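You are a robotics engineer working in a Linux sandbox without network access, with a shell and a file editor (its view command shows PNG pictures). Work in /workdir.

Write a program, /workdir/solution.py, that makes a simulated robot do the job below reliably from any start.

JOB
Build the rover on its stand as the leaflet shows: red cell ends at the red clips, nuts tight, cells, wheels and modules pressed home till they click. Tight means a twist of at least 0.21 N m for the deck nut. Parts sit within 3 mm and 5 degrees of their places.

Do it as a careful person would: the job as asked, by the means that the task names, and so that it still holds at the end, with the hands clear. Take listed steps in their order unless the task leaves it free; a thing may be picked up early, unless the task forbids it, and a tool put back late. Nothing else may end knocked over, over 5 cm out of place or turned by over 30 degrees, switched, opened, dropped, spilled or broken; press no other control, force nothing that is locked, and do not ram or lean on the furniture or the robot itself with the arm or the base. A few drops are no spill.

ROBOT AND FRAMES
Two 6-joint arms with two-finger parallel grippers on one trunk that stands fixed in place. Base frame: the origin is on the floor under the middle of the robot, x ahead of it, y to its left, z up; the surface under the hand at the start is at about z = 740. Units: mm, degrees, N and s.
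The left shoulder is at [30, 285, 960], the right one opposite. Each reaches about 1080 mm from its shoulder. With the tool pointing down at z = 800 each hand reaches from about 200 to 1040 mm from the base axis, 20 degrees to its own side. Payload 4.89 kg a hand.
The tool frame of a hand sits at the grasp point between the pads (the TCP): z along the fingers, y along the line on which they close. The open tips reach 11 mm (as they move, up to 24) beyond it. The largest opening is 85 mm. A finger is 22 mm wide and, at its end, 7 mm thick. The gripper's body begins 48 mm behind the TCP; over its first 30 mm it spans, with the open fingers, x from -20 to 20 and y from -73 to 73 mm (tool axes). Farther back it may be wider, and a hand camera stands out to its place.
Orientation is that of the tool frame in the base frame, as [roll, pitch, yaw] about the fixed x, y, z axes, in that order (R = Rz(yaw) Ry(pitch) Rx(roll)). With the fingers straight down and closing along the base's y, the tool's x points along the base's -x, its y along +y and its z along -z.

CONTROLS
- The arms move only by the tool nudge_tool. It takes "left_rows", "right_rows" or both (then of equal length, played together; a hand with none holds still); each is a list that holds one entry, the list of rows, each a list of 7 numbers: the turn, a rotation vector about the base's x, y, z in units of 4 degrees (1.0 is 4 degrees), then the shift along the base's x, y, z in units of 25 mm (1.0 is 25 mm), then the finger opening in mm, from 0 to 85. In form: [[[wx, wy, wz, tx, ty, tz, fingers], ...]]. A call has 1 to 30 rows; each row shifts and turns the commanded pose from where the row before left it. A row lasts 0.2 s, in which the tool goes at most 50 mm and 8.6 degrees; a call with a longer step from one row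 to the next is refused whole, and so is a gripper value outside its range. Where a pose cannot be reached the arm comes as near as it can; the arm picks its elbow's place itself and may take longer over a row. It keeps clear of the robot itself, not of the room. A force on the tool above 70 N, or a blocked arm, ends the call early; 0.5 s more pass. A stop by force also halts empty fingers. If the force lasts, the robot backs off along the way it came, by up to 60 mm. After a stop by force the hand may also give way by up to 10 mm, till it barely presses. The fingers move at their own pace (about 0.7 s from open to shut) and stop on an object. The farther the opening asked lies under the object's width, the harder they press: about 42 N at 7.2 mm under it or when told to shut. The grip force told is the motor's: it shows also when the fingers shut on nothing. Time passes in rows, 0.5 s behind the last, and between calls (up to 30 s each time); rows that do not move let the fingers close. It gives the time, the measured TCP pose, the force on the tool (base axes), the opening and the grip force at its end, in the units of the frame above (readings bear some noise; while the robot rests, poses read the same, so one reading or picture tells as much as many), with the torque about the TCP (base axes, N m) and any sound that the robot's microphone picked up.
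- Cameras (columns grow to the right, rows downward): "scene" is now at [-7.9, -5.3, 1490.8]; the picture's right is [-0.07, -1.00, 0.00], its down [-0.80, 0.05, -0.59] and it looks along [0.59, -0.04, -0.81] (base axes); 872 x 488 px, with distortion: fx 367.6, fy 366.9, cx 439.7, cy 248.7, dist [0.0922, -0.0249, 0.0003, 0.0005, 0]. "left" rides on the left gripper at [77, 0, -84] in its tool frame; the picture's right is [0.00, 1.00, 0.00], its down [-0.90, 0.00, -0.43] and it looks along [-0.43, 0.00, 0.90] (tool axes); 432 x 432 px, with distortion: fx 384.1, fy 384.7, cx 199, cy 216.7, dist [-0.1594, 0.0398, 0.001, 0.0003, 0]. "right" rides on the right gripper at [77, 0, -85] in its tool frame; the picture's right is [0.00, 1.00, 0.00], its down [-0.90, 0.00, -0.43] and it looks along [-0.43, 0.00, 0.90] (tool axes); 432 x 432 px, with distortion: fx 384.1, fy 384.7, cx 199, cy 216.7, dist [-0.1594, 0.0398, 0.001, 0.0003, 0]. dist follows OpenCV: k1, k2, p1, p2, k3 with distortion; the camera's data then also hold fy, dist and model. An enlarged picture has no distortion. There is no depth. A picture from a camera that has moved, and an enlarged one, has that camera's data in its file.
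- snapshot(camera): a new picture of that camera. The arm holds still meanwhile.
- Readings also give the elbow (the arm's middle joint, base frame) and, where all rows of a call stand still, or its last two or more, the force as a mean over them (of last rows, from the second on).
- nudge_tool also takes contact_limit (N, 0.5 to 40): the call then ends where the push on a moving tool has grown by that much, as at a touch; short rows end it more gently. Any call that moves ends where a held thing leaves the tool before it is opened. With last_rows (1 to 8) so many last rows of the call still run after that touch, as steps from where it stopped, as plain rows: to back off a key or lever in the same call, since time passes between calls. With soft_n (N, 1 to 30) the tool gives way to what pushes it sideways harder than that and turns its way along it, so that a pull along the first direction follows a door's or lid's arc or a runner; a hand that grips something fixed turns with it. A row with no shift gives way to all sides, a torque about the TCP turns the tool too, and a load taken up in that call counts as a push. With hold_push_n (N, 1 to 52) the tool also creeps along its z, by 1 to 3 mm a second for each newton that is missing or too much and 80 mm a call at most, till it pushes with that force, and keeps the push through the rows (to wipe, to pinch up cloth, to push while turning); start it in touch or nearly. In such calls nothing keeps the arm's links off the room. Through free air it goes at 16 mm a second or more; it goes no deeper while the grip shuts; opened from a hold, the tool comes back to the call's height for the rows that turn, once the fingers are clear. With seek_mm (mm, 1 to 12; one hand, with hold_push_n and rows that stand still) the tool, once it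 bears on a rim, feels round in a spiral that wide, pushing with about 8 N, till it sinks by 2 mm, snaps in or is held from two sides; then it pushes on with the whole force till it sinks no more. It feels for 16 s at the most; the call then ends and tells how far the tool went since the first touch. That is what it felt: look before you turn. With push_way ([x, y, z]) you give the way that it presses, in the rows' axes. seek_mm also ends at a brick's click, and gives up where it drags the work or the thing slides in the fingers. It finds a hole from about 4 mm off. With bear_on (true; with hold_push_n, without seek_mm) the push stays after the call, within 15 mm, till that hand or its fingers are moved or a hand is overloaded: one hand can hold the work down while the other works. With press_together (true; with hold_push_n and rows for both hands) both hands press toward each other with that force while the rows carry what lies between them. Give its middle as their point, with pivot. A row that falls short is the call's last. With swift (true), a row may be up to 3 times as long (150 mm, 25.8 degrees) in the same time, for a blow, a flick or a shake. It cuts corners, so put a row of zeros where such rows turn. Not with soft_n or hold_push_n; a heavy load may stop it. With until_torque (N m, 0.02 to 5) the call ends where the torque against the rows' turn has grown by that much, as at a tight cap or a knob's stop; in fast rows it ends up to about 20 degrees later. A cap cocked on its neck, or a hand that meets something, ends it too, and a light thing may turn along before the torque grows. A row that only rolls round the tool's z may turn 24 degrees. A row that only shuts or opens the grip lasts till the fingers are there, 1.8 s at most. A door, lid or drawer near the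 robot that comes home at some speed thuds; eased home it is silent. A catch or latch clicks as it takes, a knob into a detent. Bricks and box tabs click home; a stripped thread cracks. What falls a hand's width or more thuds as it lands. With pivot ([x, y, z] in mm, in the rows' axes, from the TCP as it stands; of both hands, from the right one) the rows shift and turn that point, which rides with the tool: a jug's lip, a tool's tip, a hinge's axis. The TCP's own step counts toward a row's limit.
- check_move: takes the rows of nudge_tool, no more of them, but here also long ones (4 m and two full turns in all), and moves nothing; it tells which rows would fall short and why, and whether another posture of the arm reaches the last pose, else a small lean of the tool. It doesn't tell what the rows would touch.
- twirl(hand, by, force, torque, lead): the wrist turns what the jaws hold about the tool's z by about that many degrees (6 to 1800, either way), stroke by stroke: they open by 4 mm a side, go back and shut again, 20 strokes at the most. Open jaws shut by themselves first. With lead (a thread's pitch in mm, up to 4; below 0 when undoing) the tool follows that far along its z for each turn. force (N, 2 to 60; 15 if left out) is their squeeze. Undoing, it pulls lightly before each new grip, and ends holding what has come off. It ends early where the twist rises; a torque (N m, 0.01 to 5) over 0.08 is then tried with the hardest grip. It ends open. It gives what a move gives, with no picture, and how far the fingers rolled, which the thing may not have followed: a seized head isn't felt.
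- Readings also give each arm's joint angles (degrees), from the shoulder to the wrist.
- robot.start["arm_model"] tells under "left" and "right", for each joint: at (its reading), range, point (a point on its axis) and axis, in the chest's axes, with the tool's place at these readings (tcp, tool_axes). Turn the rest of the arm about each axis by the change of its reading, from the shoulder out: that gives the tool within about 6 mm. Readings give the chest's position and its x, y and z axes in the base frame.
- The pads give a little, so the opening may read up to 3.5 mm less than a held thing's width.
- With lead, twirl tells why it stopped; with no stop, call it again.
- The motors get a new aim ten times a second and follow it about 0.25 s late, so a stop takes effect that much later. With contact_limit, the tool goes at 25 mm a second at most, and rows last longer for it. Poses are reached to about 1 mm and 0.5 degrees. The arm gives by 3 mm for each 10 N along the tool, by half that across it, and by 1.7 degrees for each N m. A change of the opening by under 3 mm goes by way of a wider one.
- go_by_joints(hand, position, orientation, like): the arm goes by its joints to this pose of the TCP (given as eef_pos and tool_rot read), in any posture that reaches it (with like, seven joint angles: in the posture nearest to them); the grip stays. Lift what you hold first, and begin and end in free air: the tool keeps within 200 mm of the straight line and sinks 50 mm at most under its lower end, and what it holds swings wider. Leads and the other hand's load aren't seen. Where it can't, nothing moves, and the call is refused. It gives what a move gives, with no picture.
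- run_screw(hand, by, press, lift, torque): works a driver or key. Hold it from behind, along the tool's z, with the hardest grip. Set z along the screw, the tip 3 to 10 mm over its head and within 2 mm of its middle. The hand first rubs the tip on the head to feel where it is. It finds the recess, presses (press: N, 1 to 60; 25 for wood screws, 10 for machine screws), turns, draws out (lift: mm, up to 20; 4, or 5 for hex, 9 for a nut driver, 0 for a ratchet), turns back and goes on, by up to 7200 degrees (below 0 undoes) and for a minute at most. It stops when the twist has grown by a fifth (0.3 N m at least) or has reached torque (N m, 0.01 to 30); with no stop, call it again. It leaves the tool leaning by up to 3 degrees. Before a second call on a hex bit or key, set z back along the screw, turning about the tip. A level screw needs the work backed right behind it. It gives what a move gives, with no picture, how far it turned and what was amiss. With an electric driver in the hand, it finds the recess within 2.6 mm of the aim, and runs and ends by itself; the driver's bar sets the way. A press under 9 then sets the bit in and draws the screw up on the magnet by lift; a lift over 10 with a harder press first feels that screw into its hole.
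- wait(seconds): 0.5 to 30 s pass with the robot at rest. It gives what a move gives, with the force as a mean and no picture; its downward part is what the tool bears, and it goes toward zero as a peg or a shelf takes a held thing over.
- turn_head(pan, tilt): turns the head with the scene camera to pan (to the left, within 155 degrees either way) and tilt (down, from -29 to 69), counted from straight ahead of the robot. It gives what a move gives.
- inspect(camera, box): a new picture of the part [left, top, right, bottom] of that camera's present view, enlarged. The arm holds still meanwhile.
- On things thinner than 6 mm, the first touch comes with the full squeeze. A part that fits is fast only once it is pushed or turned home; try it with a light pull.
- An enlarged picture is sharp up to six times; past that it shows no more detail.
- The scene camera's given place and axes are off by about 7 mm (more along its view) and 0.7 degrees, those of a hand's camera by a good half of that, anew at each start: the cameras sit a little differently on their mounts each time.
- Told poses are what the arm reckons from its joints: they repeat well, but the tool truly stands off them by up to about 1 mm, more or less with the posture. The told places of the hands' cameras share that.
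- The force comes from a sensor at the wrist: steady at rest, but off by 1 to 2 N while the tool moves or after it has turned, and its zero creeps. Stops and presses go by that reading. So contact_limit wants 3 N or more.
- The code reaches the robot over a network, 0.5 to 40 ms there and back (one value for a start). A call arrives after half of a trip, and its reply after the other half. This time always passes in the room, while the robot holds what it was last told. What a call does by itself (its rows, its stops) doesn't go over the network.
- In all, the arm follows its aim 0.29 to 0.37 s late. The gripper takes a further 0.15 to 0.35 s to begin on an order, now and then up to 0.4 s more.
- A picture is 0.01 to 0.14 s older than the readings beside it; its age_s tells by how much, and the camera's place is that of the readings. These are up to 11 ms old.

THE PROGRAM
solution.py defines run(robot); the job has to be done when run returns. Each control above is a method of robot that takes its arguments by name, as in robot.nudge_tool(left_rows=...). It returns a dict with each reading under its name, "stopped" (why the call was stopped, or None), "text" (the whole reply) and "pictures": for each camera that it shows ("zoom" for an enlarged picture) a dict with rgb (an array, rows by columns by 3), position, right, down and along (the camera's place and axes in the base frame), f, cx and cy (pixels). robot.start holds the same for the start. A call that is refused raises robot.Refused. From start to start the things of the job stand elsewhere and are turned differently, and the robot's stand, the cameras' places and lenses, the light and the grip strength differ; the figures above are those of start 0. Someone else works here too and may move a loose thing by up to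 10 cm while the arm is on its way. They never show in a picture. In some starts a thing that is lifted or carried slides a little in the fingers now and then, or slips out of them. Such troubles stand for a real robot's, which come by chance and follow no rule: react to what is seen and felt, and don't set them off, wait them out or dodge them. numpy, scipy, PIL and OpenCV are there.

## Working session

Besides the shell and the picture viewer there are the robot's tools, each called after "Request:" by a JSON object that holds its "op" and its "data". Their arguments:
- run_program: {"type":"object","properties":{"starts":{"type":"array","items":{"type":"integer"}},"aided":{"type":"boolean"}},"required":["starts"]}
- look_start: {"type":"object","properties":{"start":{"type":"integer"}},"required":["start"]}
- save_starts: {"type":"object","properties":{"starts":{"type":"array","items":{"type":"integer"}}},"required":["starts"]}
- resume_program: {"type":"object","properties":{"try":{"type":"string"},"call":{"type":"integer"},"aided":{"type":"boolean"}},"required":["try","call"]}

Start 0 reads:
time_s: 0.0
left_eef_pos: [644.8, 154.7, 1012.0]
left_tool_rot: [-180.0, 0.0, -180.0]
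left_contact_force: [0.0, 0.0, 0.0]
left_wrist_torque: [0.0, 0.0, 0.0]
left_width: 85.0
left_gripper_force: 0.0
left_joint angles: [12.4, 20.6, 0.0, 84.7, 105.4, 90.0, 12.4]
left_elbow: [204.9, 380.9, 1358.2]
right_eef_pos: [529.6, -302.5, 1113.5]
right_tool_rot: [-180.0, 0.0, -179.9]
right_contact_force: [0.0, 0.0, 0.0]
right_wrist_torque: [0.0, 0.0, 0.0]
right_width: 85.0
right_gripper_force: 0.0
right_joint angles: [-2.0, -3.5, 0.0, 97.7, 94.2, 90.0, -2.1]
right_elbow: [34.0, -412.0, 1383.9]
chest position: [0.1, -0.1, 960.0]
chest axes: [[1.0, 0.0004, 0.0], [-0.0004, 1.0, 0.0], [0.0, 0.0, 1.0]]
head pan, tilt: [-3.9, 53.7]
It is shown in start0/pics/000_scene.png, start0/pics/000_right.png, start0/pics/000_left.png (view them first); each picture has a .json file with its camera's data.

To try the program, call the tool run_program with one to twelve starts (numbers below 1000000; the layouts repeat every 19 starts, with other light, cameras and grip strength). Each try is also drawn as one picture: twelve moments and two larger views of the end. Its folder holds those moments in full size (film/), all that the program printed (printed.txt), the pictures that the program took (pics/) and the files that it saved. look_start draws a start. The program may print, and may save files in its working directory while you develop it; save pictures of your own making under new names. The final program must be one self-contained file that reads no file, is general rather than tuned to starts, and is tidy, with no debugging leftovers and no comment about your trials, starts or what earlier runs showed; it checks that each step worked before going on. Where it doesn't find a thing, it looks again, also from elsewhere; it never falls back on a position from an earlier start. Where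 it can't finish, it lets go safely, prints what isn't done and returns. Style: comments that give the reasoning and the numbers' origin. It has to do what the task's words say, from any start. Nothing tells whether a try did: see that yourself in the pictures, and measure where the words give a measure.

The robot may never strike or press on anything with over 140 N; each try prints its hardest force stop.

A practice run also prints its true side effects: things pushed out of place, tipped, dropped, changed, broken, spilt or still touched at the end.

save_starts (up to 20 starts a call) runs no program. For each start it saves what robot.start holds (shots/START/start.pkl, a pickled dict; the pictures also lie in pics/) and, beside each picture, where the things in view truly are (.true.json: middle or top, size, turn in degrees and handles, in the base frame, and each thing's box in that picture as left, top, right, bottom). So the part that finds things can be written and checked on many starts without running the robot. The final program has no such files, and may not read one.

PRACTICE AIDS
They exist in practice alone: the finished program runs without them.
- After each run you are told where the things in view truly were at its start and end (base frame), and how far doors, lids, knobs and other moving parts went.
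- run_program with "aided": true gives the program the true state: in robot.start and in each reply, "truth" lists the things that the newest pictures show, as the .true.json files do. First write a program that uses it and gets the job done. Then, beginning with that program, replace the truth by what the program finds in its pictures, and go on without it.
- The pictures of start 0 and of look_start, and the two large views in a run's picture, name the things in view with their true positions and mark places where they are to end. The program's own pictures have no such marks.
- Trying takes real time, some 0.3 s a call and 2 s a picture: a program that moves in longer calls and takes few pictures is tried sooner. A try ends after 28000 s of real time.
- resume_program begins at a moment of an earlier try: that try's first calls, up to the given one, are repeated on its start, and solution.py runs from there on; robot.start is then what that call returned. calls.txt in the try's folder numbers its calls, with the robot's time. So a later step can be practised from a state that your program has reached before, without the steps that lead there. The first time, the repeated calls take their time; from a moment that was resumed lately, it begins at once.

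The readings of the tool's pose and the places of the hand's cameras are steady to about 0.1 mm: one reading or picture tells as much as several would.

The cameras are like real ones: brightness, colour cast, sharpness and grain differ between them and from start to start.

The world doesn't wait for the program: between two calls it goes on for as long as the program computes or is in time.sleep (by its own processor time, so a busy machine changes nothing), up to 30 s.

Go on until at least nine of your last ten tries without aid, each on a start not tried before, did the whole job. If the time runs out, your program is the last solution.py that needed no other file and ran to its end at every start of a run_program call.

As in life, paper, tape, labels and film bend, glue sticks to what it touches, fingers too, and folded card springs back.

```bash
cd /workdir && ls -laR . | head -50 && cat start0/pics/*.json && nproc && free -g && python3 -c "import cv2, scipy, numpy; print(cv2.__version__, scipy.__version__, numpy.__version__)"
```

```text
.:
total 16
drwxr-xr-x  4 agent agent 4096 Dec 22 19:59 .
drwxr-xr-x 22 root  root  4096 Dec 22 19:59 ..
drwxr-xr-x  2 agent agent 4096 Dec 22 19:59 pics
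drwxr-xr-x  3 agent agent 4096 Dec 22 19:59 start0

./pics:
total 8
drwxr-xr-x 2 agent agent 4096 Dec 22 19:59 .
drwxr-xr-x 4 agent agent 4096 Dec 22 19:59 ..

./start0:
total 12
drwxr-xr-x 3 agent agent 4096 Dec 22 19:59 .
drwxr-xr-x 4 agent agent 4096 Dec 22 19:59 ..
drwxr-xr-x 2 agent agent 4096 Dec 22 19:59 pics

./start0/pics:
total 1040
drwxr-xr-x 2 agent agent   4096 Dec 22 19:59 .
drwxr-xr-x 3 agent agent   4096 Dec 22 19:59 ..
-rw-r--r-- 1 agent agent    270 Jan  1  1970 000_left.json
-rw-r--r-- 1 agent agent 215375 Jan  1  1970 000_left.png
-rw-r--r-- 1 agent agent    271 Jan  1  1970 000_right.json
-rw-r--r-- 1 agent agent 233612 Jan  1  1970 000_right.png
-rw-r--r-- 1 agent agent    273 Jan  1  1970 000_scene.json
-rw-r--r-- 1 agent agent 586415 Jan  1  1970 000_scene.png
{"position": [567.9, 155.2, 1096.8], "right": [-0.001, 1.0, -0.0001], "down": [0.9027, 0.0009, 0.4302], "along": [0.4302, 0.0004, -0.9027], "f": 384.1, "cx": 199.0, "cy": 216.7, "fy": 384.7, "dist": [-0.1594, 0.0398, 0.001, 0.0003, 0], "model": "radial", "age_s": 0.025}{"position": [452.6, -302.3, 1198.0], "right": [-0.0023, 1.0, 0.0007], "down": [0.9032, 0.0018, 0.4291], "along": [0.4291, 0.0016, -0.9032], "f": 384.1, "cx": 199.0, "cy": 216.7, "fy": 384.7, "dist": [-0.1594, 0.0398, 0.001, 0.0003, 0], "model": "radial", "age_s": 0.021}{"position": [-7.9, -5.3, 1490.8], "right": [-0.0676, -0.9977, 0.0], "down": [-0.8038, 0.0545, -0.5925], "along": [0.5911, -0.0401, -0.8056], "f": 367.6, "cx": 439.7, "cy": 248.7, "fy": 366.9, "dist": [0.0922, -0.0249, 0.0003, 0.0005, 0], "model": "radial", "age_s": 0.023}2
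               total        used        free      shared  buff/cache   available
Mem:               3           0           3           0           0           3
Swap:              0           0           0
4.12.0 1.16.1 2.3.5
```

View /workdir/start0/pics/000_scene.png

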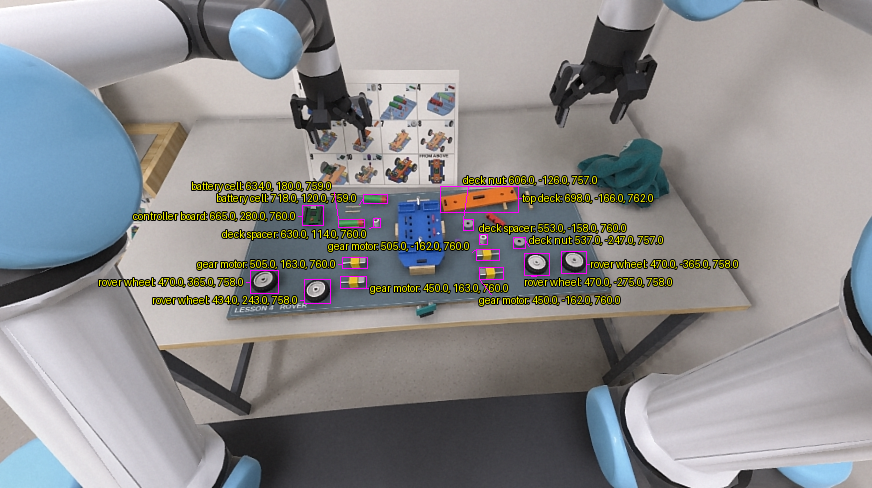

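View /workdir/start0/pics/000_right.png

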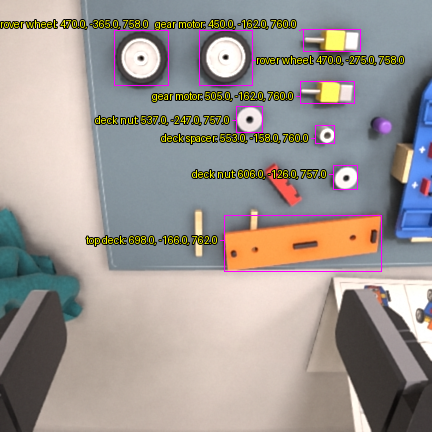

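View /workdir/start0/pics/000_left.png

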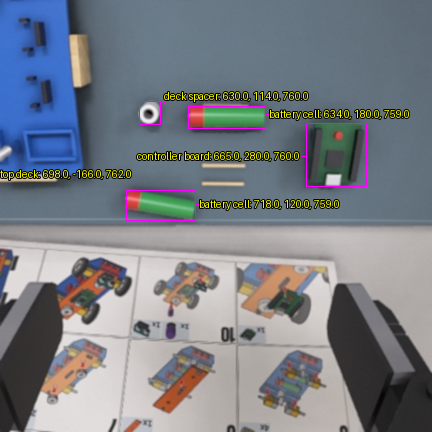

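Request:
{"op": "save_starts", "data": {"starts": [0,1,2,3,4,5,6,7,8,9,10,11,12,13,14,15,16,17,18]}}

```text
shots/0: start.pkl, pics/000_scene.true.json, pics/000_right.true.json, pics/000_left.true.json
shots/1: start.pkl, pics/000_scene.true.json, pics/000_right.true.json, pics/000_left.true.json
shots/2: start.pkl, pics/000_scene.true.json, pics/000_right.true.json, pics/000_left.true.json
shots/3: start.pkl, pics/000_scene.true.json, pics/000_right.true.json, pics/000_left.true.json
shots/4: start.pkl, pics/000_scene.true.json, pics/000_right.true.json, pics/000_left.true.json
shots/5: start.pkl, pics/000_scene.true.json, pics/000_right.true.json, pics/000_left.true.json
shots/6: start.pkl, pics/000_scene.true.json, pics/000_right.true.json, pics/000_left.true.json
shots/7: start.pkl, pics/000_scene.true.json, pics/000_right.true.json, pics/000_left.true.json
shots/8: start.pkl, pics/000_scene.true.json, pics/000_right.true.json, pics/000_left.true.json
shots/9: start.pkl, pics/000_scene.true.json, pics/000_right.true.json, pics/000_left.true.json
shots/10: start.pkl, pics/000_scene.true.json, pics/000_right.true.json, pics/000_left.true.json
shots/11: start.pkl, pics/000_scene.true.json, pics/000_right.true.json, pics/000_left.true.json
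shots/12: start.pkl, pics/000_scene.true.json, pics/000_right.true.json, pics/000_left.true.json
shots/13: start.pkl, pics/000_scene.true.json, pics/000_right.true.json, pics/000_left.true.json
shots/14: start.pkl, pics/000_scene.true.json, pics/000_right.true.json, pics/000_left.true.json
shots/15: start.pkl, pics/000_scene.true.json, pics/000_right.true.json, pics/000_left.true.json
shots/16: start.pkl, pics/000_scene.true.json, pics/000_right.true.json, pics/000_left.true.json
shots/17: start.pkl, pics/000_scene.true.json, pics/000_right.true.json, pics/000_left.true.json
shots/18: start.pkl, pics/000_scene.true.json, pics/000_right.true.json, pics/000_left.true.json
```

Request:
{"op": "look_start", "data": {"start": 1}}

```text
time_s: 0.0
left_eef_pos: [529.2, 185.0, 1082.3]
left_tool_rot: [-180.0, 0.0, -180.0]
left_contact_force: [0.0, 0.0, 0.0]
left_wrist_torque: [0.0, 0.0, 0.0]
left_width: 85.1
left_gripper_force: 0.2
left_joint angles: [11.8, 2.7, 0.0, 96.1, 98.9, 90.0, 11.8]
left_elbow: [78.0, 408.9, 1385.0]
right_eef_pos: [598.4, -340.4, 1098.3]
right_tool_rot: [180.0, -0.1, -180.0]
right_contact_force: [0.0, 0.0, 0.0]
right_wrist_torque: [0.0, 0.0, 0.0]
right_width: 85.1
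right_gripper_force: 0.0
right_joint angles: [-5.9, 5.2, 0.0, 91.1, 96.2, 90.0, -5.8]
right_elbow: [99.1, -417.0, 1383.0]
chest position: [-0.0, -0.0, 959.8]
chest axes: [[1.0, 0.0004, 0.0], [-0.0004, 1.0, 0.0], [0.0, 0.0, 1.0]]
head pan, tilt: [-0.2, 51.4]
pictures: runs/002_start1/pics/000_scene.png, runs/002_start1/pics/000_right.png, runs/002_start1/pics/000_left.png
```

```bash
cd /workdir && ls shots/0 shots/0/pics && cat shots/0/pics/000_scene.true.json && python3 -c "
import pickle
d=pickle.load(open('shots/0/start.pkl','rb'))
for k,v in d.items():
    if k=='pictures':
        for c,p in v.items(): print(c,{a:(b if a!='rgb' else b.shape) for a,b in p.items()})
    else: print(k,repr(v))
"
```

```text
shots/0:
pics
start.pkl

shots/0/pics:
000_left.json
000_left.png
000_left.true.json
000_right.json
000_right.png
000_right.true.json
000_scene.json
000_scene.png
000_scene.true.json
{"time_s": 0.0, "things": [{"name": "gear motor", "centre": [450.0, 163.0, 760.0], "size": [20.0, 20.0, 57.0], "yaw": 89.0, "tilt": 90, "foot_top_z": [750.0, 770.0], "box": [340, 276, 366, 288]}, {"name": "gear motor", "centre": [450.0, -162.0, 760.0], "size": [20.0, 20.0, 57.0], "yaw": 91.0, "tilt": 90, "foot_top_z": [750.0, 770.0], "box": [479, 267, 503, 279]}, {"name": "gear motor", "centre": [505.0, 163.0, 760.0], "size": [20.0, 20.0, 57.0], "yaw": 89.0, "tilt": 90, "foot_top_z": [750.0, 770.0], "box": [342, 257, 367, 268]}, {"name": "gear motor", "centre": [505.0, -162.0, 760.0], "size": [20.0, 20.0, 57.0], "yaw": 91.0, "tilt": 90, "foot_top_z": [750.0, 770.0], "box": [476, 249, 499, 260]}, {"name": "deck spacer", "centre": [553.0, -158.0, 760.0], "size": [16.0, 16.0, 20.0], "yaw": 129.0, "tilt": 0, "foot_top_z": [750.0, 770.0], "box": [479, 234, 487, 244]}, {"name": "deck spacer",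 "centre": [630.0, 114.0, 760.0], "size": [16.0, 16.0, 20.0], "yaw": 135.0, "tilt": 0, "foot_top_z": [750.0, 770.0], "box": [373, 218, 380, 227]}, {"name": "top deck", "centre": [698.0, -166.0, 762.0], "size": [54.0, 206.0, 14.0], "yaw": -174.0, "tilt": 3, "foot_top_z": [750.0, 773.0], "box": [440, 186, 518, 212]}, {"name": "rover wheel", "centre": [434.0, 243.0, 758.0], "size": [56.0, 56.0, 16.0], "yaw": -90.0, "tilt": 0, "foot_top_z": [750.0, 766.0], "box": [304, 279, 330, 303]}, {"name": "rover wheel", "centre": [470.0, -275.0, 758.0], "size": [56.0, 56.0, 16.0], "yaw": -90.0, "tilt": 0, "foot_top_z": [750.0, 766.0], "box": [524, 253, 549, 275]}, {"name": "rover wheel", "centre": [470.0, 365.0, 758.0], "size": [56.0, 56.0, 16.0], "yaw": -90.0, "tilt": 0, "foot_top_z": [750.0, 766.0], "box": [250, 270, 278, 293]}, {"name": "rover wheel", "centre": [470.0, -365.0, 758.0], "size": [56.0, 56.0, 16.0], "yaw": -90.0, "tilt": 0, "foot_top_z": [750.0, 766.0], "box": [561, 251, 586, 273]}, {"name": "battery cell", "centre": [718.0, 120.0, 759.0], "size": [65.0, 18.0, 18.0], "yaw": -101.0, "tilt": 0, "foot_top_z": [750.0, 768.0], "box": [363, 194, 387, 203]}, {"name": "deck nut", "centre": [606.0, -126.0, 757.0], "size": [28.0, 28.0, 14.0], "yaw": 123.0, "tilt": 0, "foot_top_z": [750.0, 764.0], "box": [463, 219, 473, 230]}, {"name": "battery cell", "centre": [634.0, 180.0, 759.0], "size": [65.0, 18.0, 18.0], "yaw": -90.0, "tilt": 6, "foot_top_z": [749.0, 769.0], "box": [338, 219, 364, 227]}, {"name": "deck nut", "centre": [537.0, -247.0, 757.0], "size": [28.0, 28.0, 14.0], "yaw": -2.0, "tilt": 0, "foot_top_z": [750.0, 764.0], "box": [513, 237, 525, 248]}, {"name": "controller board", "centre": [665.0, 280.0, 760.0], "size": [44.0, 56.0, 21.0], "yaw": -90.0, "tilt": 0, "foot_top_z":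 [750.0, 771.0], "box": [302, 205, 323, 225]}]}stopped None
text 'time_s: 0.0\nleft_eef_pos: [644.8, 154.7, 1012.0]\nleft_tool_rot: [-180.0, 0.0, -180.0]\nleft_contact_force: [0.0, 0.0, 0.0]\nleft_wrist_torque: [0.0, 0.0, 0.0]\nleft_width: 85.0\nleft_gripper_force: 0.0\nleft_joint angles: [12.4, 20.6, 0.0, 84.7, 105.4, 90.0, 12.4]\nleft_elbow: [204.9, 380.9, 1358.2]\nright_eef_pos: [529.6, -302.5, 1113.5]\nright_tool_rot: [-180.0, 0.0, -179.9]\nright_contact_force: [0.0, 0.0, 0.0]\nright_wrist_torque: [0.0, 0.0, 0.0]\nright_width: 85.0\nright_gripper_force: 0.0\nright_joint angles: [-2.0, -3.5, 0.0, 97.7, 94.2, 90.0, -2.1]\nright_elbow: [34.0, -412.0, 1383.9]\nchest position: [0.1, -0.1, 960.0]\nchest axes: [[1.0, 0.0004, 0.0], [-0.0004, 1.0, 0.0], [0.0, 0.0, 1.0]]\nhead pan, tilt: [-3.9, 53.7]'
time_s 0.0
left_eef_pos [644.8, 154.7, 1012.0]
left_tool_rot [-180.0, 0.0, -180.0]
left_contact_force [0.0, 0.0, 0.0]
left_wrist_torque [0.0, 0.0, 0.0]
left_width 85.0
left_gripper_force 0.0
left_joint angles [12.4, 20.6, 0.0, 84.7, 105.4, 90.0, 12.4]
left_elbow [204.9, 380.9, 1358.2]
right_eef_pos [529.6, -302.5, 1113.5]
right_tool_rot [-180.0, 0.0, -179.9]
right_contact_force [0.0, 0.0, 0.0]
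right_wrist_torque [0.0, 0.0, 0.0]
right_width 85.0
right_gripper_force 0.0
right_joint angles [-2.0, -3.5, 0.0, 97.7, 94.2, 90.0, -2.1]
right_elbow [34.0, -412.0, 1383.9]
chest position [0.1, -0.1, 960.0]
chest axes [[1.0, 0.0004, 0.0], [-0.0004, 1.0, 0.0], [0.0, 0.0, 1.0]]
head pan, tilt [-3.9, 53.7]
scene {'position': array([  -7.9,   -5.3, 1490.8]), 'right': array([-0.0676, -0.9977,  0.    ]), 'down': array([-0.8038,  0.0545, -0.5925]), 'along': array([ 0.5911, -0.0401, -0.8056]), 'f': 367.6, 'cx': 439.7, 'cy': 248.7, 'fy': 366.9, 'dist': array([ 0.0922, -0.0249,  0.0003,  0.0005,  0.    ]), 'model': 'radial', 'age_s': 0.023, 'rgb': (488, 872, 3)}
right {'position': array([ 452.6, -302.3, 1198. ]), 'right': array([-2.3e-03,  1.0e+00,  7.0e-04]), 'down': array([0.9032, 0.0018, 0.4291]), 'along': array([ 0.4291,  0.0016, -0.9032]), 'f': 384.1, 'cx': 199.0, 'cy': 216.7, 'fy': 384.7, 'dist': array([-0.1594,  0.0398,  0.001 ,  0.0003,  0.    ]), 'model': 'radial', 'age_s': 0.021, 'rgb': (432, 432, 3)}
left {'position': array([ 567.9,  155.2, 1096.8]), 'right': array([-1.e-03,  1.e+00, -1.e-04]), 'down': array([9.027e-01, 9.000e-04, 4.302e-01]), 'along': array([ 4.302e-01,  4.000e-04, -9.027e-01]), 'f': 384.1, 'cx': 199.0, 'cy': 216.7, 'fy': 384.7, 'dist': array([-0.1594,  0.0398,  0.001 ,  0.0003,  0.    ]), 'model': 'radial', 'age_s': 0.025, 'rgb': (432, 432, 3)}
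arm_model {'left': {'at': [12.4, 20.64, 0.0, 84.67, 105.36, 89.99, 12.4], 'range': [[-170.0, 170.0], [-95.0, 112.0], [0.0, 0.0], [2.0, 164.0], [-66.0, 273.0], [-170.0, 170.0], [-175.0, 175.0]], 'point': [[60.0, 420.0, 0.0], [30.4, 285.2, 0.0], [30.4, 285.2, 0.0], [204.8, 381.0, 397.7], [574.1, 299.8, 294.2], [546.8, 175.8, 294.2], [644.6, 154.2, 194.3]], 'axis': [[0.0, 0.0, -1.0], [0.2148, 0.9767, 0.0], [0.0, 0.0, 0.0], [0.2148, 0.9767, 0.0], [-0.2148, -0.9767, 0.0], [0.9767, -0.2148, 0.0008], [-0.0007, 0.0004, 1.0]], 'slides': [False, False, False, False, False, False, False], 'tcp': [644.6, 154.2, 52.2], 'tool_axes': [[-1.0, 0.0, -0.0007], [0.0, 1.0, -0.0004], [0.0007, -0.0004, -1.0]]}, 'right': {'at': [-2.05, -3.5, 0.0, 97.69, 94.18, 89.98, -2.1], 'range': [[-170.0, 170.0], [-95.0, 112.0], [0.0, 0.0], [2.0, 164.0], [-66.0, 273.0], [-170.0, 170.0], [-175.0, 175.0]], 'point': [[60.0, -420.0, 0.0], [64.9, -282.1, 0.0], [64.9, -282.1, 0.0], [34.3, -412.1, 424.2], [425.0, -426.0, 395.5], [429.6, -299.1, 395.5], [529.5, -302.7, 295.5]], 'axis': [[0.0, 0.0, 1.0], [0.0357, 0.9994, 0.0], [0.0, 0.0, 0.0], [0.0357, 0.9994, 0.0], [-0.0357, -0.9994, 0.0], [-0.9994, 0.0357, 0.0003], [-0.0003, 0.0003, -1.0]], 'slides': [False, False, False, False, False, False, False], 'tcp': [529.4, -302.6, 153.5], 'tool_axes': [[-1.0, -0.001, 0.0003], [-0.001, 1.0, 0.0003], [-0.0003, 0.0003, -1.0]]}}
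```

View /workdir/runs/002_start1/pics/000_scene.png

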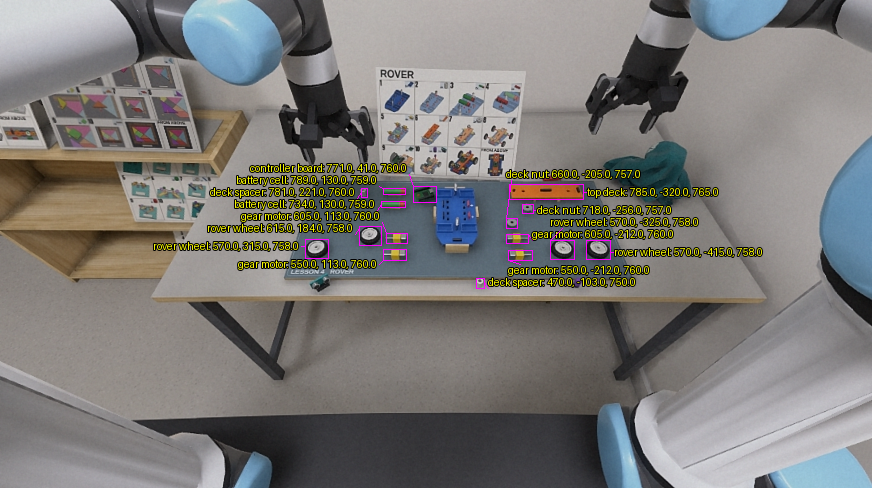

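```bash
cd /workdir && cat > solution.py <<'EOF'
import numpy as np, pickle
from PIL import Image
def run(robot):
    print([m for m in dir(robot) if not m.startswith('_')])
    print(robot.start.get('truth'))
    def z(name, cam, box):
        r = robot.inspect(camera=cam, box=box)
        p = r['pictures']['zoom']
        print(name, {k:(v if k!='rgb' else v.shape) for k,v in p.items()}, r['text'])
        Image.fromarray(p['rgb']).save(name+'.png')
        print(r.get('truth'))
    z('leaf', 'scene', [370,62,530,182])
    z('leaf_a', 'scene', [374,78,454,148])
    z('leaf_b', 'scene', [446,78,526,148])
    z('leaf_c', 'scene', [374,112,454,182])
    z('leaf_d', 'scene', [446,112,526,182])
    z('chassis', 'scene', [410,176,500,260])
    z('leftside', 'scene', [280,176,440,296])
    z('rightside', 'scene', [470,176,630,296])
EOF
```

```text
(no output)
```

Request:
{"op": "run_program", "data": {"starts": [1], "aided": true}}

```text
start 1: the program ran to its end; ended at 2 s after 8 calls; force stops 0; side effects: none; picture: runs/003_start1/film.png
truly, at the start (base frame, mm): gear motor middle [550.0, 113.0, 760.0], turned 89.0 degrees; gear motor middle [550.0, -212.0, 760.0], turned 91.0 degrees; gear motor middle [605.0, 113.0, 760.0], turned 89.0 degrees; gear motor middle [605.0, -212.0, 760.0], turned 91.0 degrees; deck spacer middle [470.0, -103.0, 750.0], turned -52.0 degrees; deck spacer middle [781.0, 221.0, 760.0], turned 11.0 degrees; top deck middle [785.0, -320.0, 765.0], turned 0.0 degrees; rover wheel middle [615.0, 184.0, 758.0], turned 1.0 degrees; rover wheel middle [570.0, -325.0, 758.0], turned -90.0 degrees; rover wheel middle [570.0, 315.0, 758.0], turned -90.0 degrees; rover wheel middle [570.0, -415.0, 758.0], turned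 -90.0 degrees; battery cell middle [789.0, 130.0, 759.0], turned -90.0 degrees; deck nut middle [660.0, -205.0, 757.0], turned -76.0 degrees; battery cell middle [734.0, 130.0, 759.0], turned -90.0 degrees; deck nut middle [718.0, -256.0, 757.0], turned 134.0 degrees; controller board middle [771.0, 41.0, 760.0], turned -157.0 degrees
truly, at the end (base frame, mm): gear motor middle [550.0, 113.0, 760.0], turned 89.0 degrees; gear motor middle [550.0, -212.0, 760.0], turned 91.0 degrees; gear motor middle [605.0, 113.0, 760.0], turned 89.0 degrees; gear motor middle [605.0, -212.0, 760.0], turned 91.0 degrees; deck spacer middle [470.0, -103.0, 750.0], turned -52.0 degrees; deck spacer middle [781.0, 221.0, 760.0], turned 11.0 degrees; top deck middle [785.0, -320.0, 765.0], turned 0.0 degrees; rover wheel middle [615.0, 184.0, 758.0], turned 1.0 degrees; rover wheel middle [570.0, -325.0, 758.0], turned -90.0 degrees; rover wheel middle [570.0, 315.0, 758.0], turned -90.0 degrees; rover wheel middle [570.0, -415.0, 758.0], turned -90.0 degrees; battery cell middle [789.0, 130.0, 759.0], turned -90.0 degrees; deck nut middle [660.0, -205.0, 757.0], turned -76.0 degrees; battery cell middle [734.0, 130.0, 759.0], turned -90.0 degrees; deck nut middle [718.0, -256.0, 757.0], turned 134.0 degrees; controller board middle [771.0, 41.0, 760.0], turned -157.0 degrees
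ray([-0.0036, -1.    ,  0.    ]), 'down': array([-0.7811,  0.0028, -0.6244]), 'along': array([ 0.6244, -0.0022, -0.7811]), 'f': 1444.1, 'cx': -3.5, 'cy': 294.8, 'age_s': 0.028, 'rgb': (487, 872, 3)} 4.07 times; it has an f, cx and cy of its own
[{'name': 'gear motor', 'centre': [550.0, 113.0, 760.0], 'size': [20.0, 20.0, 57.0], 'yaw': 89.0, 'tilt': 90, 'foot_top_z': [750.0, 770.0]}, {'name': 'gear motor', 'centre': [550.0, -212.0, 760.0], 'size': [20.0, 20.0, 57.0], 'yaw': 91.0, 'tilt': 90, 'foot_top_z': [750.0, 770.0]}, {'name': 'gear motor', 'centre': [605.0, 113.0, 760.0], 'size': [20.0, 20.0, 57.0], 'yaw': 89.0, 'tilt': 90, 'foot_top_z': [750.0, 770.0]}, {'name': 'gear motor', 'centre': [605.0, -212.0, 760.0], 'size': [20.0, 20.0, 57.0], 'yaw': 91.0, 'tilt': 90, 'foot_top_z': [750.0, 770.0]}, {'name': 'deck spacer', 'centre': [470.0, -103.0, 750.0], 'size': [16.0, 16.0, 20.0], 'yaw': -52.0, 'tilt': 0, 'foot_top_z': [740.0, 760.0]}, {'name': 'deck spacer', 'centre': [781.0, 221.0, 760.0], 'size': [16.0, 16.0, 20.0], 'yaw': 11.0, 'tilt': 0, 'foot_top_z': [750.0, 770.0]}, {'name': 'top deck', 'centre': [785.0, -320.0, 765.0], 'size': [54.0, 206.0, 14.0], 'yaw': 0.0, 'tilt': 0, 'foot_top_z': [758.0, 771.0]}, {'name': 'rover wheel', 'centre': [615.0, 184.0, 758.0], 'size': [56.0, 56.0, 16.0], 'yaw': 1.0, 'tilt': 0, 'foot_top_z': [750.0, 766.0]}, {'name': 'rover wheel', 'centre': [570.0, -325.0, 758.0], 'size': [56.0, 56.0, 16.0], 'yaw': -90.0, 'tilt': 0, 'foot_top_z': [750.0, 766.0]}, {'name': 'rover wheel', 'centre': [570.0, 315.0, 758.0], 'size': [56.0, 56.0, 16.0], 'yaw': -90.0, 'tilt': 0, 'foot_top_z': [750.0, 766.0]}, {'name': 'rover wheel', 'centre': [570.0, -415.0, 758.0], 'size': [56.0, 56.0, 16.0], 'yaw': -90.0, 'tilt': 0, 'foot_top_z': [750.0, 766.0]}, {'name':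 'battery cell', 'centre': [789.0, 130.0, 759.0], 'size': [65.0, 18.0, 18.0], 'yaw': -90.0, 'tilt': 6, 'foot_top_z': [749.0, 769.0]}, {'name': 'deck nut', 'centre': [660.0, -205.0, 757.0], 'size': [28.0, 28.0, 14.0], 'yaw': -76.0, 'tilt': 0, 'foot_top_z': [750.0, 764.0]}, {'name': 'battery cell', 'centre': [734.0, 130.0, 759.0], 'size': [65.0, 18.0, 18.0], 'yaw': -90.0, 'tilt': 6, 'foot_top_z': [749.0, 769.0]}, {'name': 'deck nut', 'centre': [718.0, -256.0, 757.0], 'size': [28.0, 28.0, 14.0], 'yaw': 134.0, 'tilt': 0, 'foot_top_z': [750.0, 764.0]}, {'name': 'controller board', 'centre': [771.0, 41.0, 760.0], 'size': [44.0, 56.0, 21.0], 'yaw': -157.0, 'tilt': 0, 'foot_top_z': [750.0, 771.0]}]
```

```bash
cd /workdir && ls -R runs/003_start1 && head -c 1500 runs/003_start1/printed.txt; cat runs/003_start1/calls.txt
```

```text
runs/003_start1:
calls.txt
chassis.png
film
film.png
leaf.png
leaf_a.png
leaf_b.png
leaf_c.png
leaf_d.png
leftside.png
pics
printed.txt
rightside.png
solution.py

runs/003_start1/film:
00_0s.png
01_0s.png
02_0s.png
03_0s.png
04_0s.png
05_0s.png
06_2s.png
07_2s.png
08_2s.png
09_2s.png
10_2s.png
11_2s.png

runs/003_start1/pics:
000_left.json
000_left.png
000_right.json
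000_right.png
000_scene.json
000_scene.png
001_zoom.json
001_zoom.png
002_zoom.json
002_zoom.png
003_zoom.json
003_zoom.png
004_zoom.json
004_zoom.png
005_zoom.json
005_zoom.png
006_zoom.json
006_zoom.png
007_zoom.json
007_zoom.png
008_zoom.json
008_zoom.png
['Refused', 'start']
[{'name': 'gear motor', 'centre': [550.0, 113.0, 760.0], 'size': [20.0, 20.0, 57.0], 'yaw': 89.0, 'tilt': 90, 'foot_top_z': [750.0, 770.0]}, {'name': 'gear motor', 'centre': [550.0, -212.0, 760.0], 'size': [20.0, 20.0, 57.0], 'yaw': 91.0, 'tilt': 90, 'foot_top_z': [750.0, 770.0]}, {'name': 'gear motor', 'centre': [605.0, 113.0, 760.0], 'size': [20.0, 20.0, 57.0], 'yaw': 89.0, 'tilt': 90, 'foot_top_z': [750.0, 770.0]}, {'name': 'gear motor', 'centre': [605.0, -212.0, 760.0], 'size': [20.0, 20.0, 57.0], 'yaw': 91.0, 'tilt': 90, 'foot_top_z': [750.0, 770.0]}, {'name': 'deck spacer', 'centre': [470.0, -103.0, 750.0], 'size': [16.0, 16.0, 20.0], 'yaw': -52.0, 'tilt': 0, 'foot_top_z': [740.0, 760.0]}, {'name': 'deck spacer', 'centre': [781.0, 221.0, 760.0], 'size': [16.0, 16.0, 20.0], 'yaw': 11.0, 'tilt': 0, 'foot_top_z': [750.0, 770.0]}, {'name': 'top deck', 'centre': [785.0, -320.0, 765.0], 'size': [54.0, 206.0, 14.0], 'yaw': 0.0, 'tilt': 0, 'foot_top_z': [758.0, 771.0]}, {'name': 'rover wheel', 'centre': [615.0, 184.0, 758.0], 'size': [56.0, 56.0, 16.0], 'yaw': 1.0, 'tilt': 0, 'foot_top_z': [750.0, 766.0]}, {'name': 'rover wheel', 'centre': [570.0, -325.0, 758.0], 'size': [56.0, 56.0, 16.0], 'yaw': -90.0, 'tilt': 0, 'foot_top_z': [750.0, 766.0]}, {'name': 'rover wheel', 'centre': [570.0, 315.0, 758.0], 'size': [56.0, 56.0, 16.0], 'yaw': -90.0, 'tilt': 0, 'foot_top_z': [750.0, 766.0]}, {'name': 'rover wheel', 'centre': [570.0, -415.0, 758.0], 'size': [56.0, 51 0.1 s inspect
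2 0.3 s inspect
3 0.6 s inspect
4 0.9 s inspect
5 1.2 s inspect
6 1.5 s inspect
7 1.9 s inspect
8 2.2 s inspect
```

View /workdir/runs/003_start1/leaf.png

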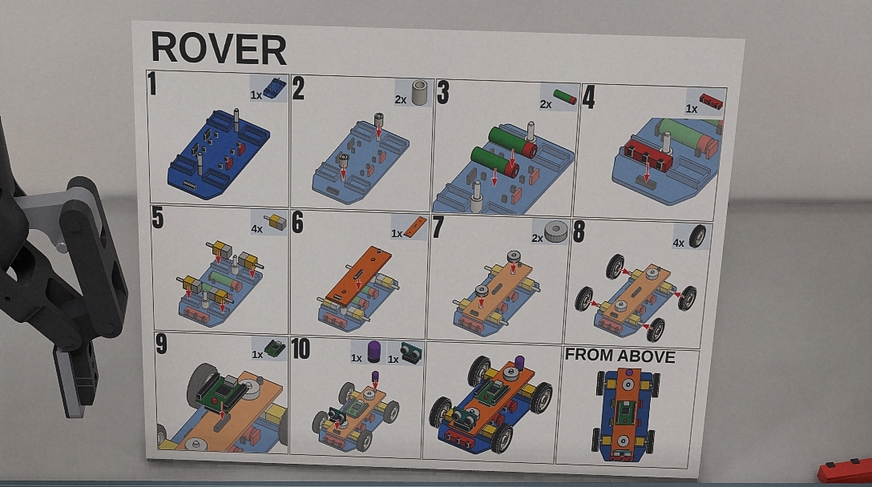

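View /workdir/runs/003_start1/chassis.png

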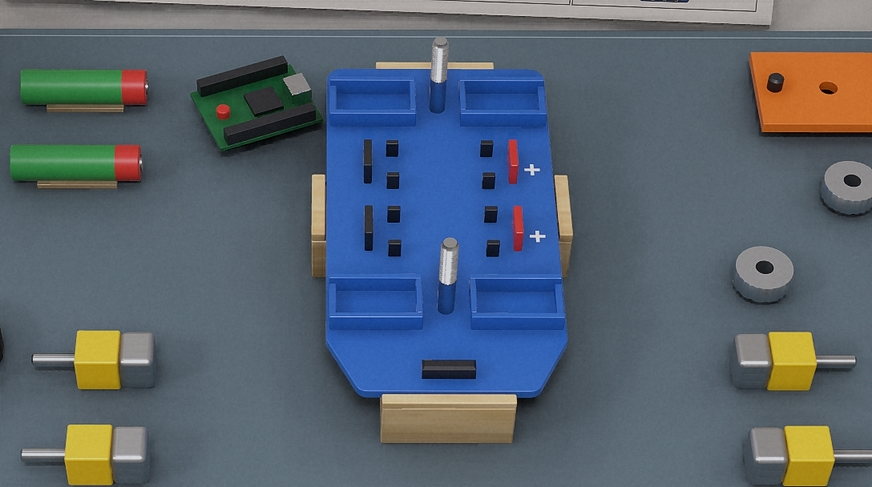

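View /workdir/runs/003_start1/film.png

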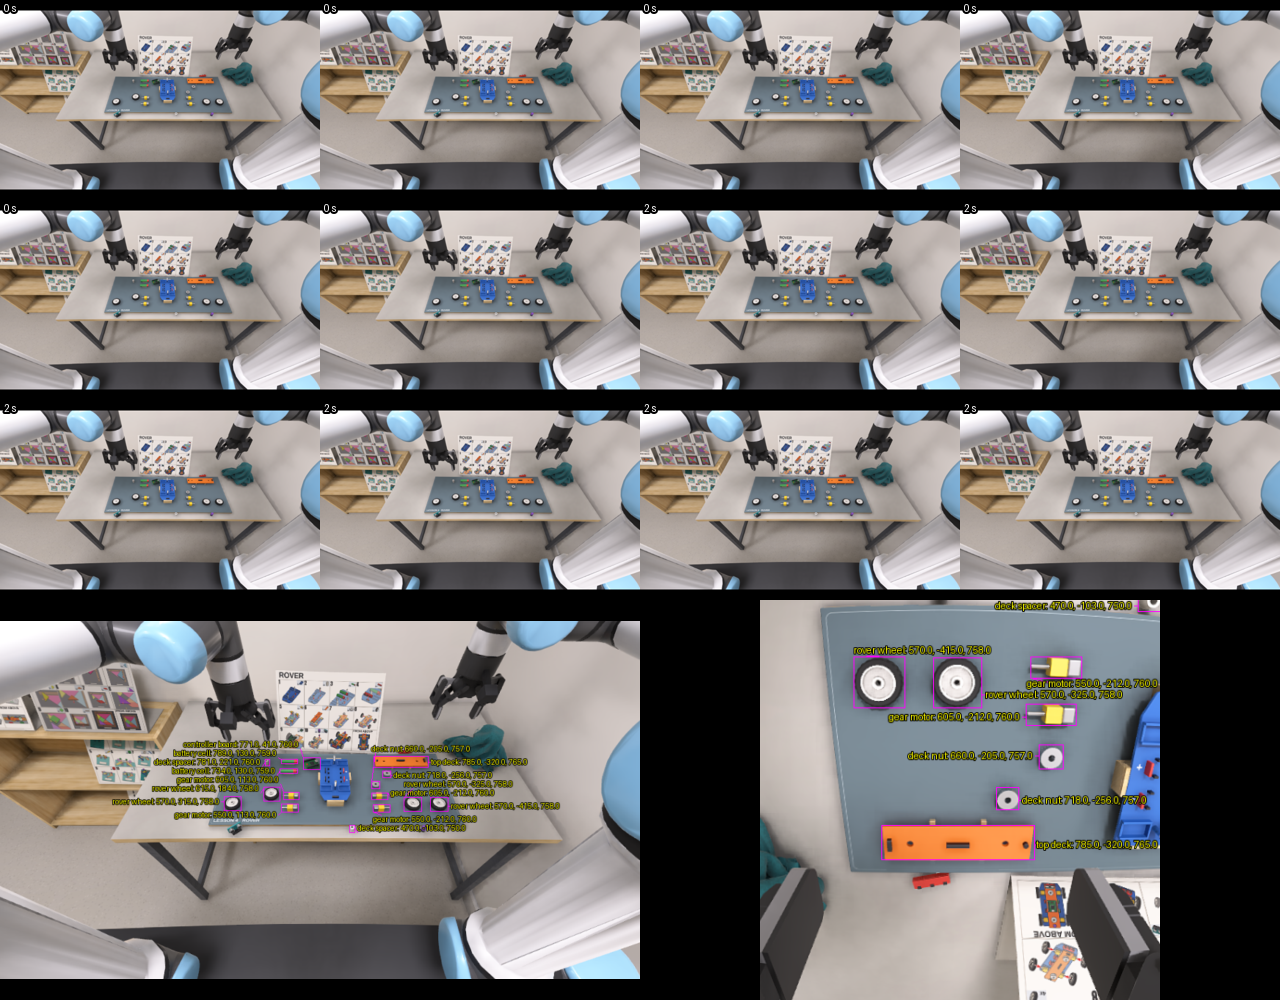

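View /workdir/runs/003_start1/leaf_a.png

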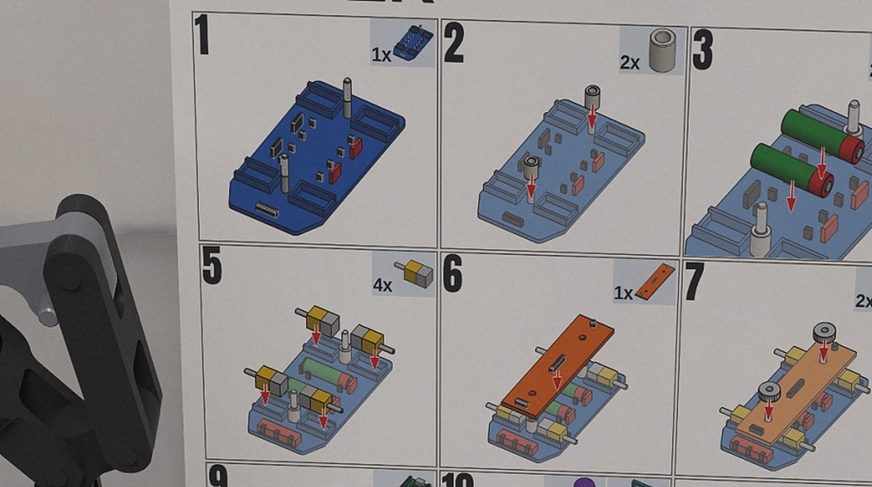

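View /workdir/runs/003_start1/leaf_d.png

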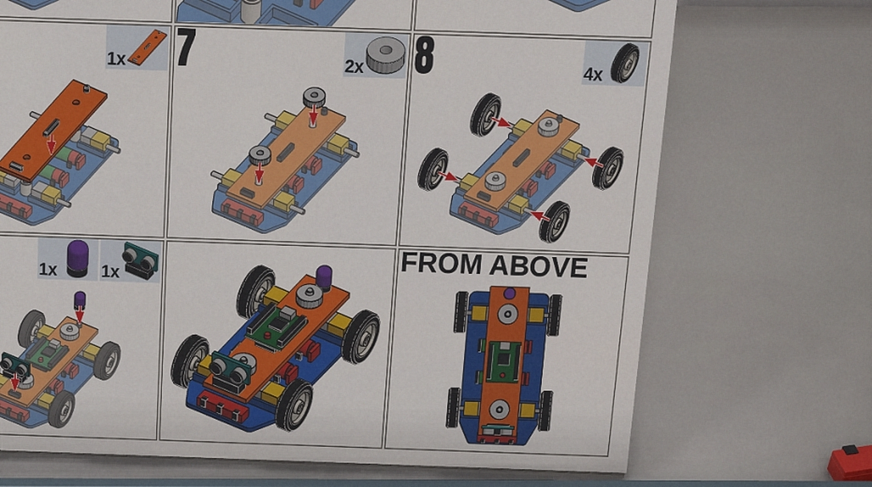

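View /workdir/runs/003_start1/leftside.png

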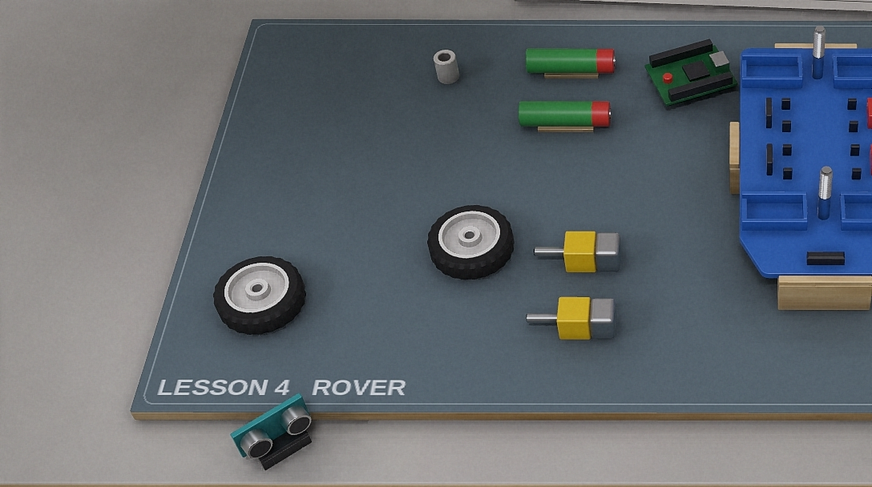

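View /workdir/runs/003_start1/rightside.png

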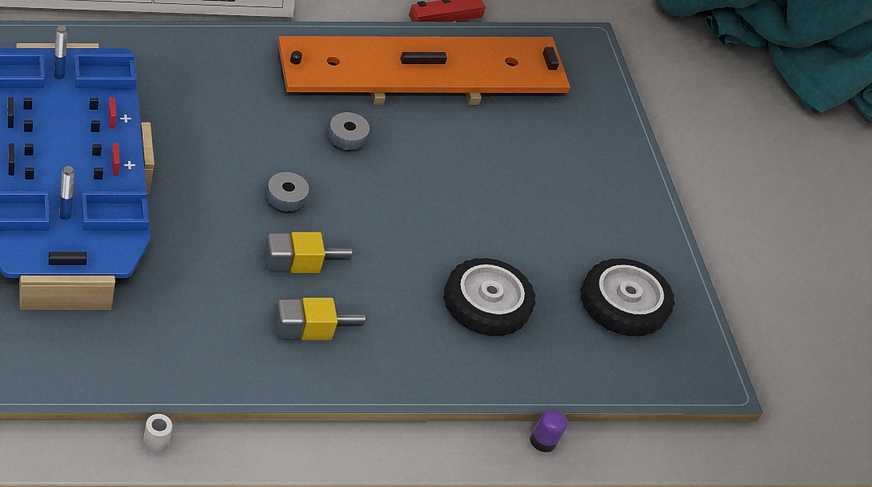

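```bash
cd /workdir && mkdir -p tmp && cat > tmp/mont.py <<'EOF'
import pickle, json, numpy as np, cv2
from PIL import Image
def proj(cam, P):
    d = np.asarray(P,float)-cam['position']
    x = d@cam['right']/(d@cam['along']); y = d@cam['down']/(d@cam['along'])
    k1,k2,p1,p2,k3 = cam.get('dist',np.zeros(5))
    r2=x*x+y*y; s=1+k1*r2+k2*r2*r2
    xd=x*s+2*p1*x*y+p2*(r2+2*x*x); yd=y*s+p1*(r2+2*y*y)+2*p2*x*y
    return cam['f']*xd+cam['cx'], cam.get('fy',cam['f'])*yd+cam['cy']
ims=[]
for s in range(19):
    d=pickle.load(open(f'shots/{s}/start.pkl','rb'))
    cam=d['pictures']['scene']
    X,Y=np.meshgrid(np.arange(1000,300,-1.6),np.arange(600,-600,-1.6),indexing='ij')
    P=np.stack([X,Y,np.full_like(X,755)],-1)
    u,v=proj(cam,P)
    im=cv2.remap(cam['rgb'],u.astype('f4'),v.astype('f4'),cv2.INTER_CUBIC)
    cv2.putText(im,str(s),(5,25),0,0.9,(255,255,0),2)
    ims.append(im)
    t=json.load(open(f'shots/{s}/pics/000_scene.true.json'))['things']
    print(s, d['left_eef_pos'], d['right_eef_pos'], d['head pan, tilt'], cam['position'], len(t))
ims.append(ims[0]*0)
for k in range(0,20,6):
    g=ims[k:k+6]
    while len(g)<6: g.append(ims[0]*0)
    Image.fromarray(np.vstack([np.hstack(g[i:i+2]) for i in (0,2,4)])).save(f'tmp/m{k//6}.png')
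EOF
python3 tmp/mont.py
```

```text
0 [644.8, 154.7, 1012.0] [529.6, -302.5, 1113.5] [-3.9, 53.7] [  -7.9   -5.3 1490.8] 16
1 [529.2, 185.0, 1082.3] [598.4, -340.4, 1098.3] [-0.2, 51.4] [-5.200e+00 -3.000e-01  1.494e+03] 16
2 [542.3, 141.9, 1110.1] [544.7, -384.9, 1103.6] [-5.4, 57.3] [ -12.2   -6.9 1486. ] 16
3 [622.4, 173.4, 1052.8] [650.0, -384.9, 1029.2] [-7.7, 49.1] [  -3.6  -11.  1497.1] 16
4 [531.1, 179.9, 1093.2] [527.2, -311.4, 1079.0] [0.8, 53.3] [-7.3000e+00  1.1000e+00  1.4912e+03] 16
5 [556.6, 64.3, 1082.9] [504.1, -433.3, 1054.4] [-8.8, 58.4] [ -14.1  -11.2 1484.6] 16
6 [651.1, 355.0, 1101.9] [551.7, -98.6, 1111.7] [7.3, 54.5] [  -9.2    9.9 1489.7] 16
7 [618.4, 253.3, 1110.7] [587.2, -191.0, 1088.2] [5.9, 53.2] [  -7.6    8.1 1491.4] 16
8 [484.6, 440.5, 1019.7] [560.0, -40.6, 1023.8] [16.4, 56.5] [ -14.    21.1 1487. ] 16
9 [527.5, 190.1, 1114.4] [524.3, -197.1, 1062.3] [-2.6, 55.3] [  -9.7   -3.5 1488.5] 16
10 [592.8, 165.7, 1109.6] [596.9, -445.2, 1025.7] [-11.9, 59.4] [ -16.   -14.7 1483.3] 16
11 [582.3, 249.6, 1031.6] [555.0, -232.7, 1076.8] [5.0, 51.4] [  -5.5    7.1 1493.9] 16
12 [526.8, 191.4, 1066.1] [607.0, -304.8, 1058.3] [-0.4, 54.1] [-8.2000e+00 -5.0000e-01  1.4902e+03] 16
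13 [621.9, 221.0, 1080.8] [616.5, -435.0, 1033.3] [-17.0, 44.2] [  -2.   -25.6 1504.5] 16
14 [601.6, 334.3, 1089.7] [538.5, -155.6, 1083.0] [-2.5, 57.0] [ -11.7   -3.3 1486.3] 16
15 [666.5, 404.2, 1048.7] [538.8, -156.2, 1114.0] [9.4, 57.8] [ -13.5   11.9 1485.2] 16
16 [595.4, 215.2, 1013.6] [522.2, -204.0, 1113.2] [-4.3, 53.9] [  -8.2   -5.9 1490.4] 16
17 [588.8, 239.5, 1051.9] [534.9, -166.4, 1065.6] [-0.4, 57.5] [-1.2100e+01 -5.0000e-01  1.4857e+03] 16
18 [513.5, 224.1, 1107.6] [601.5, -224.4, 1095.2] [-3.3, 52.3] [  -6.3   -4.5 1492.7] 16
```

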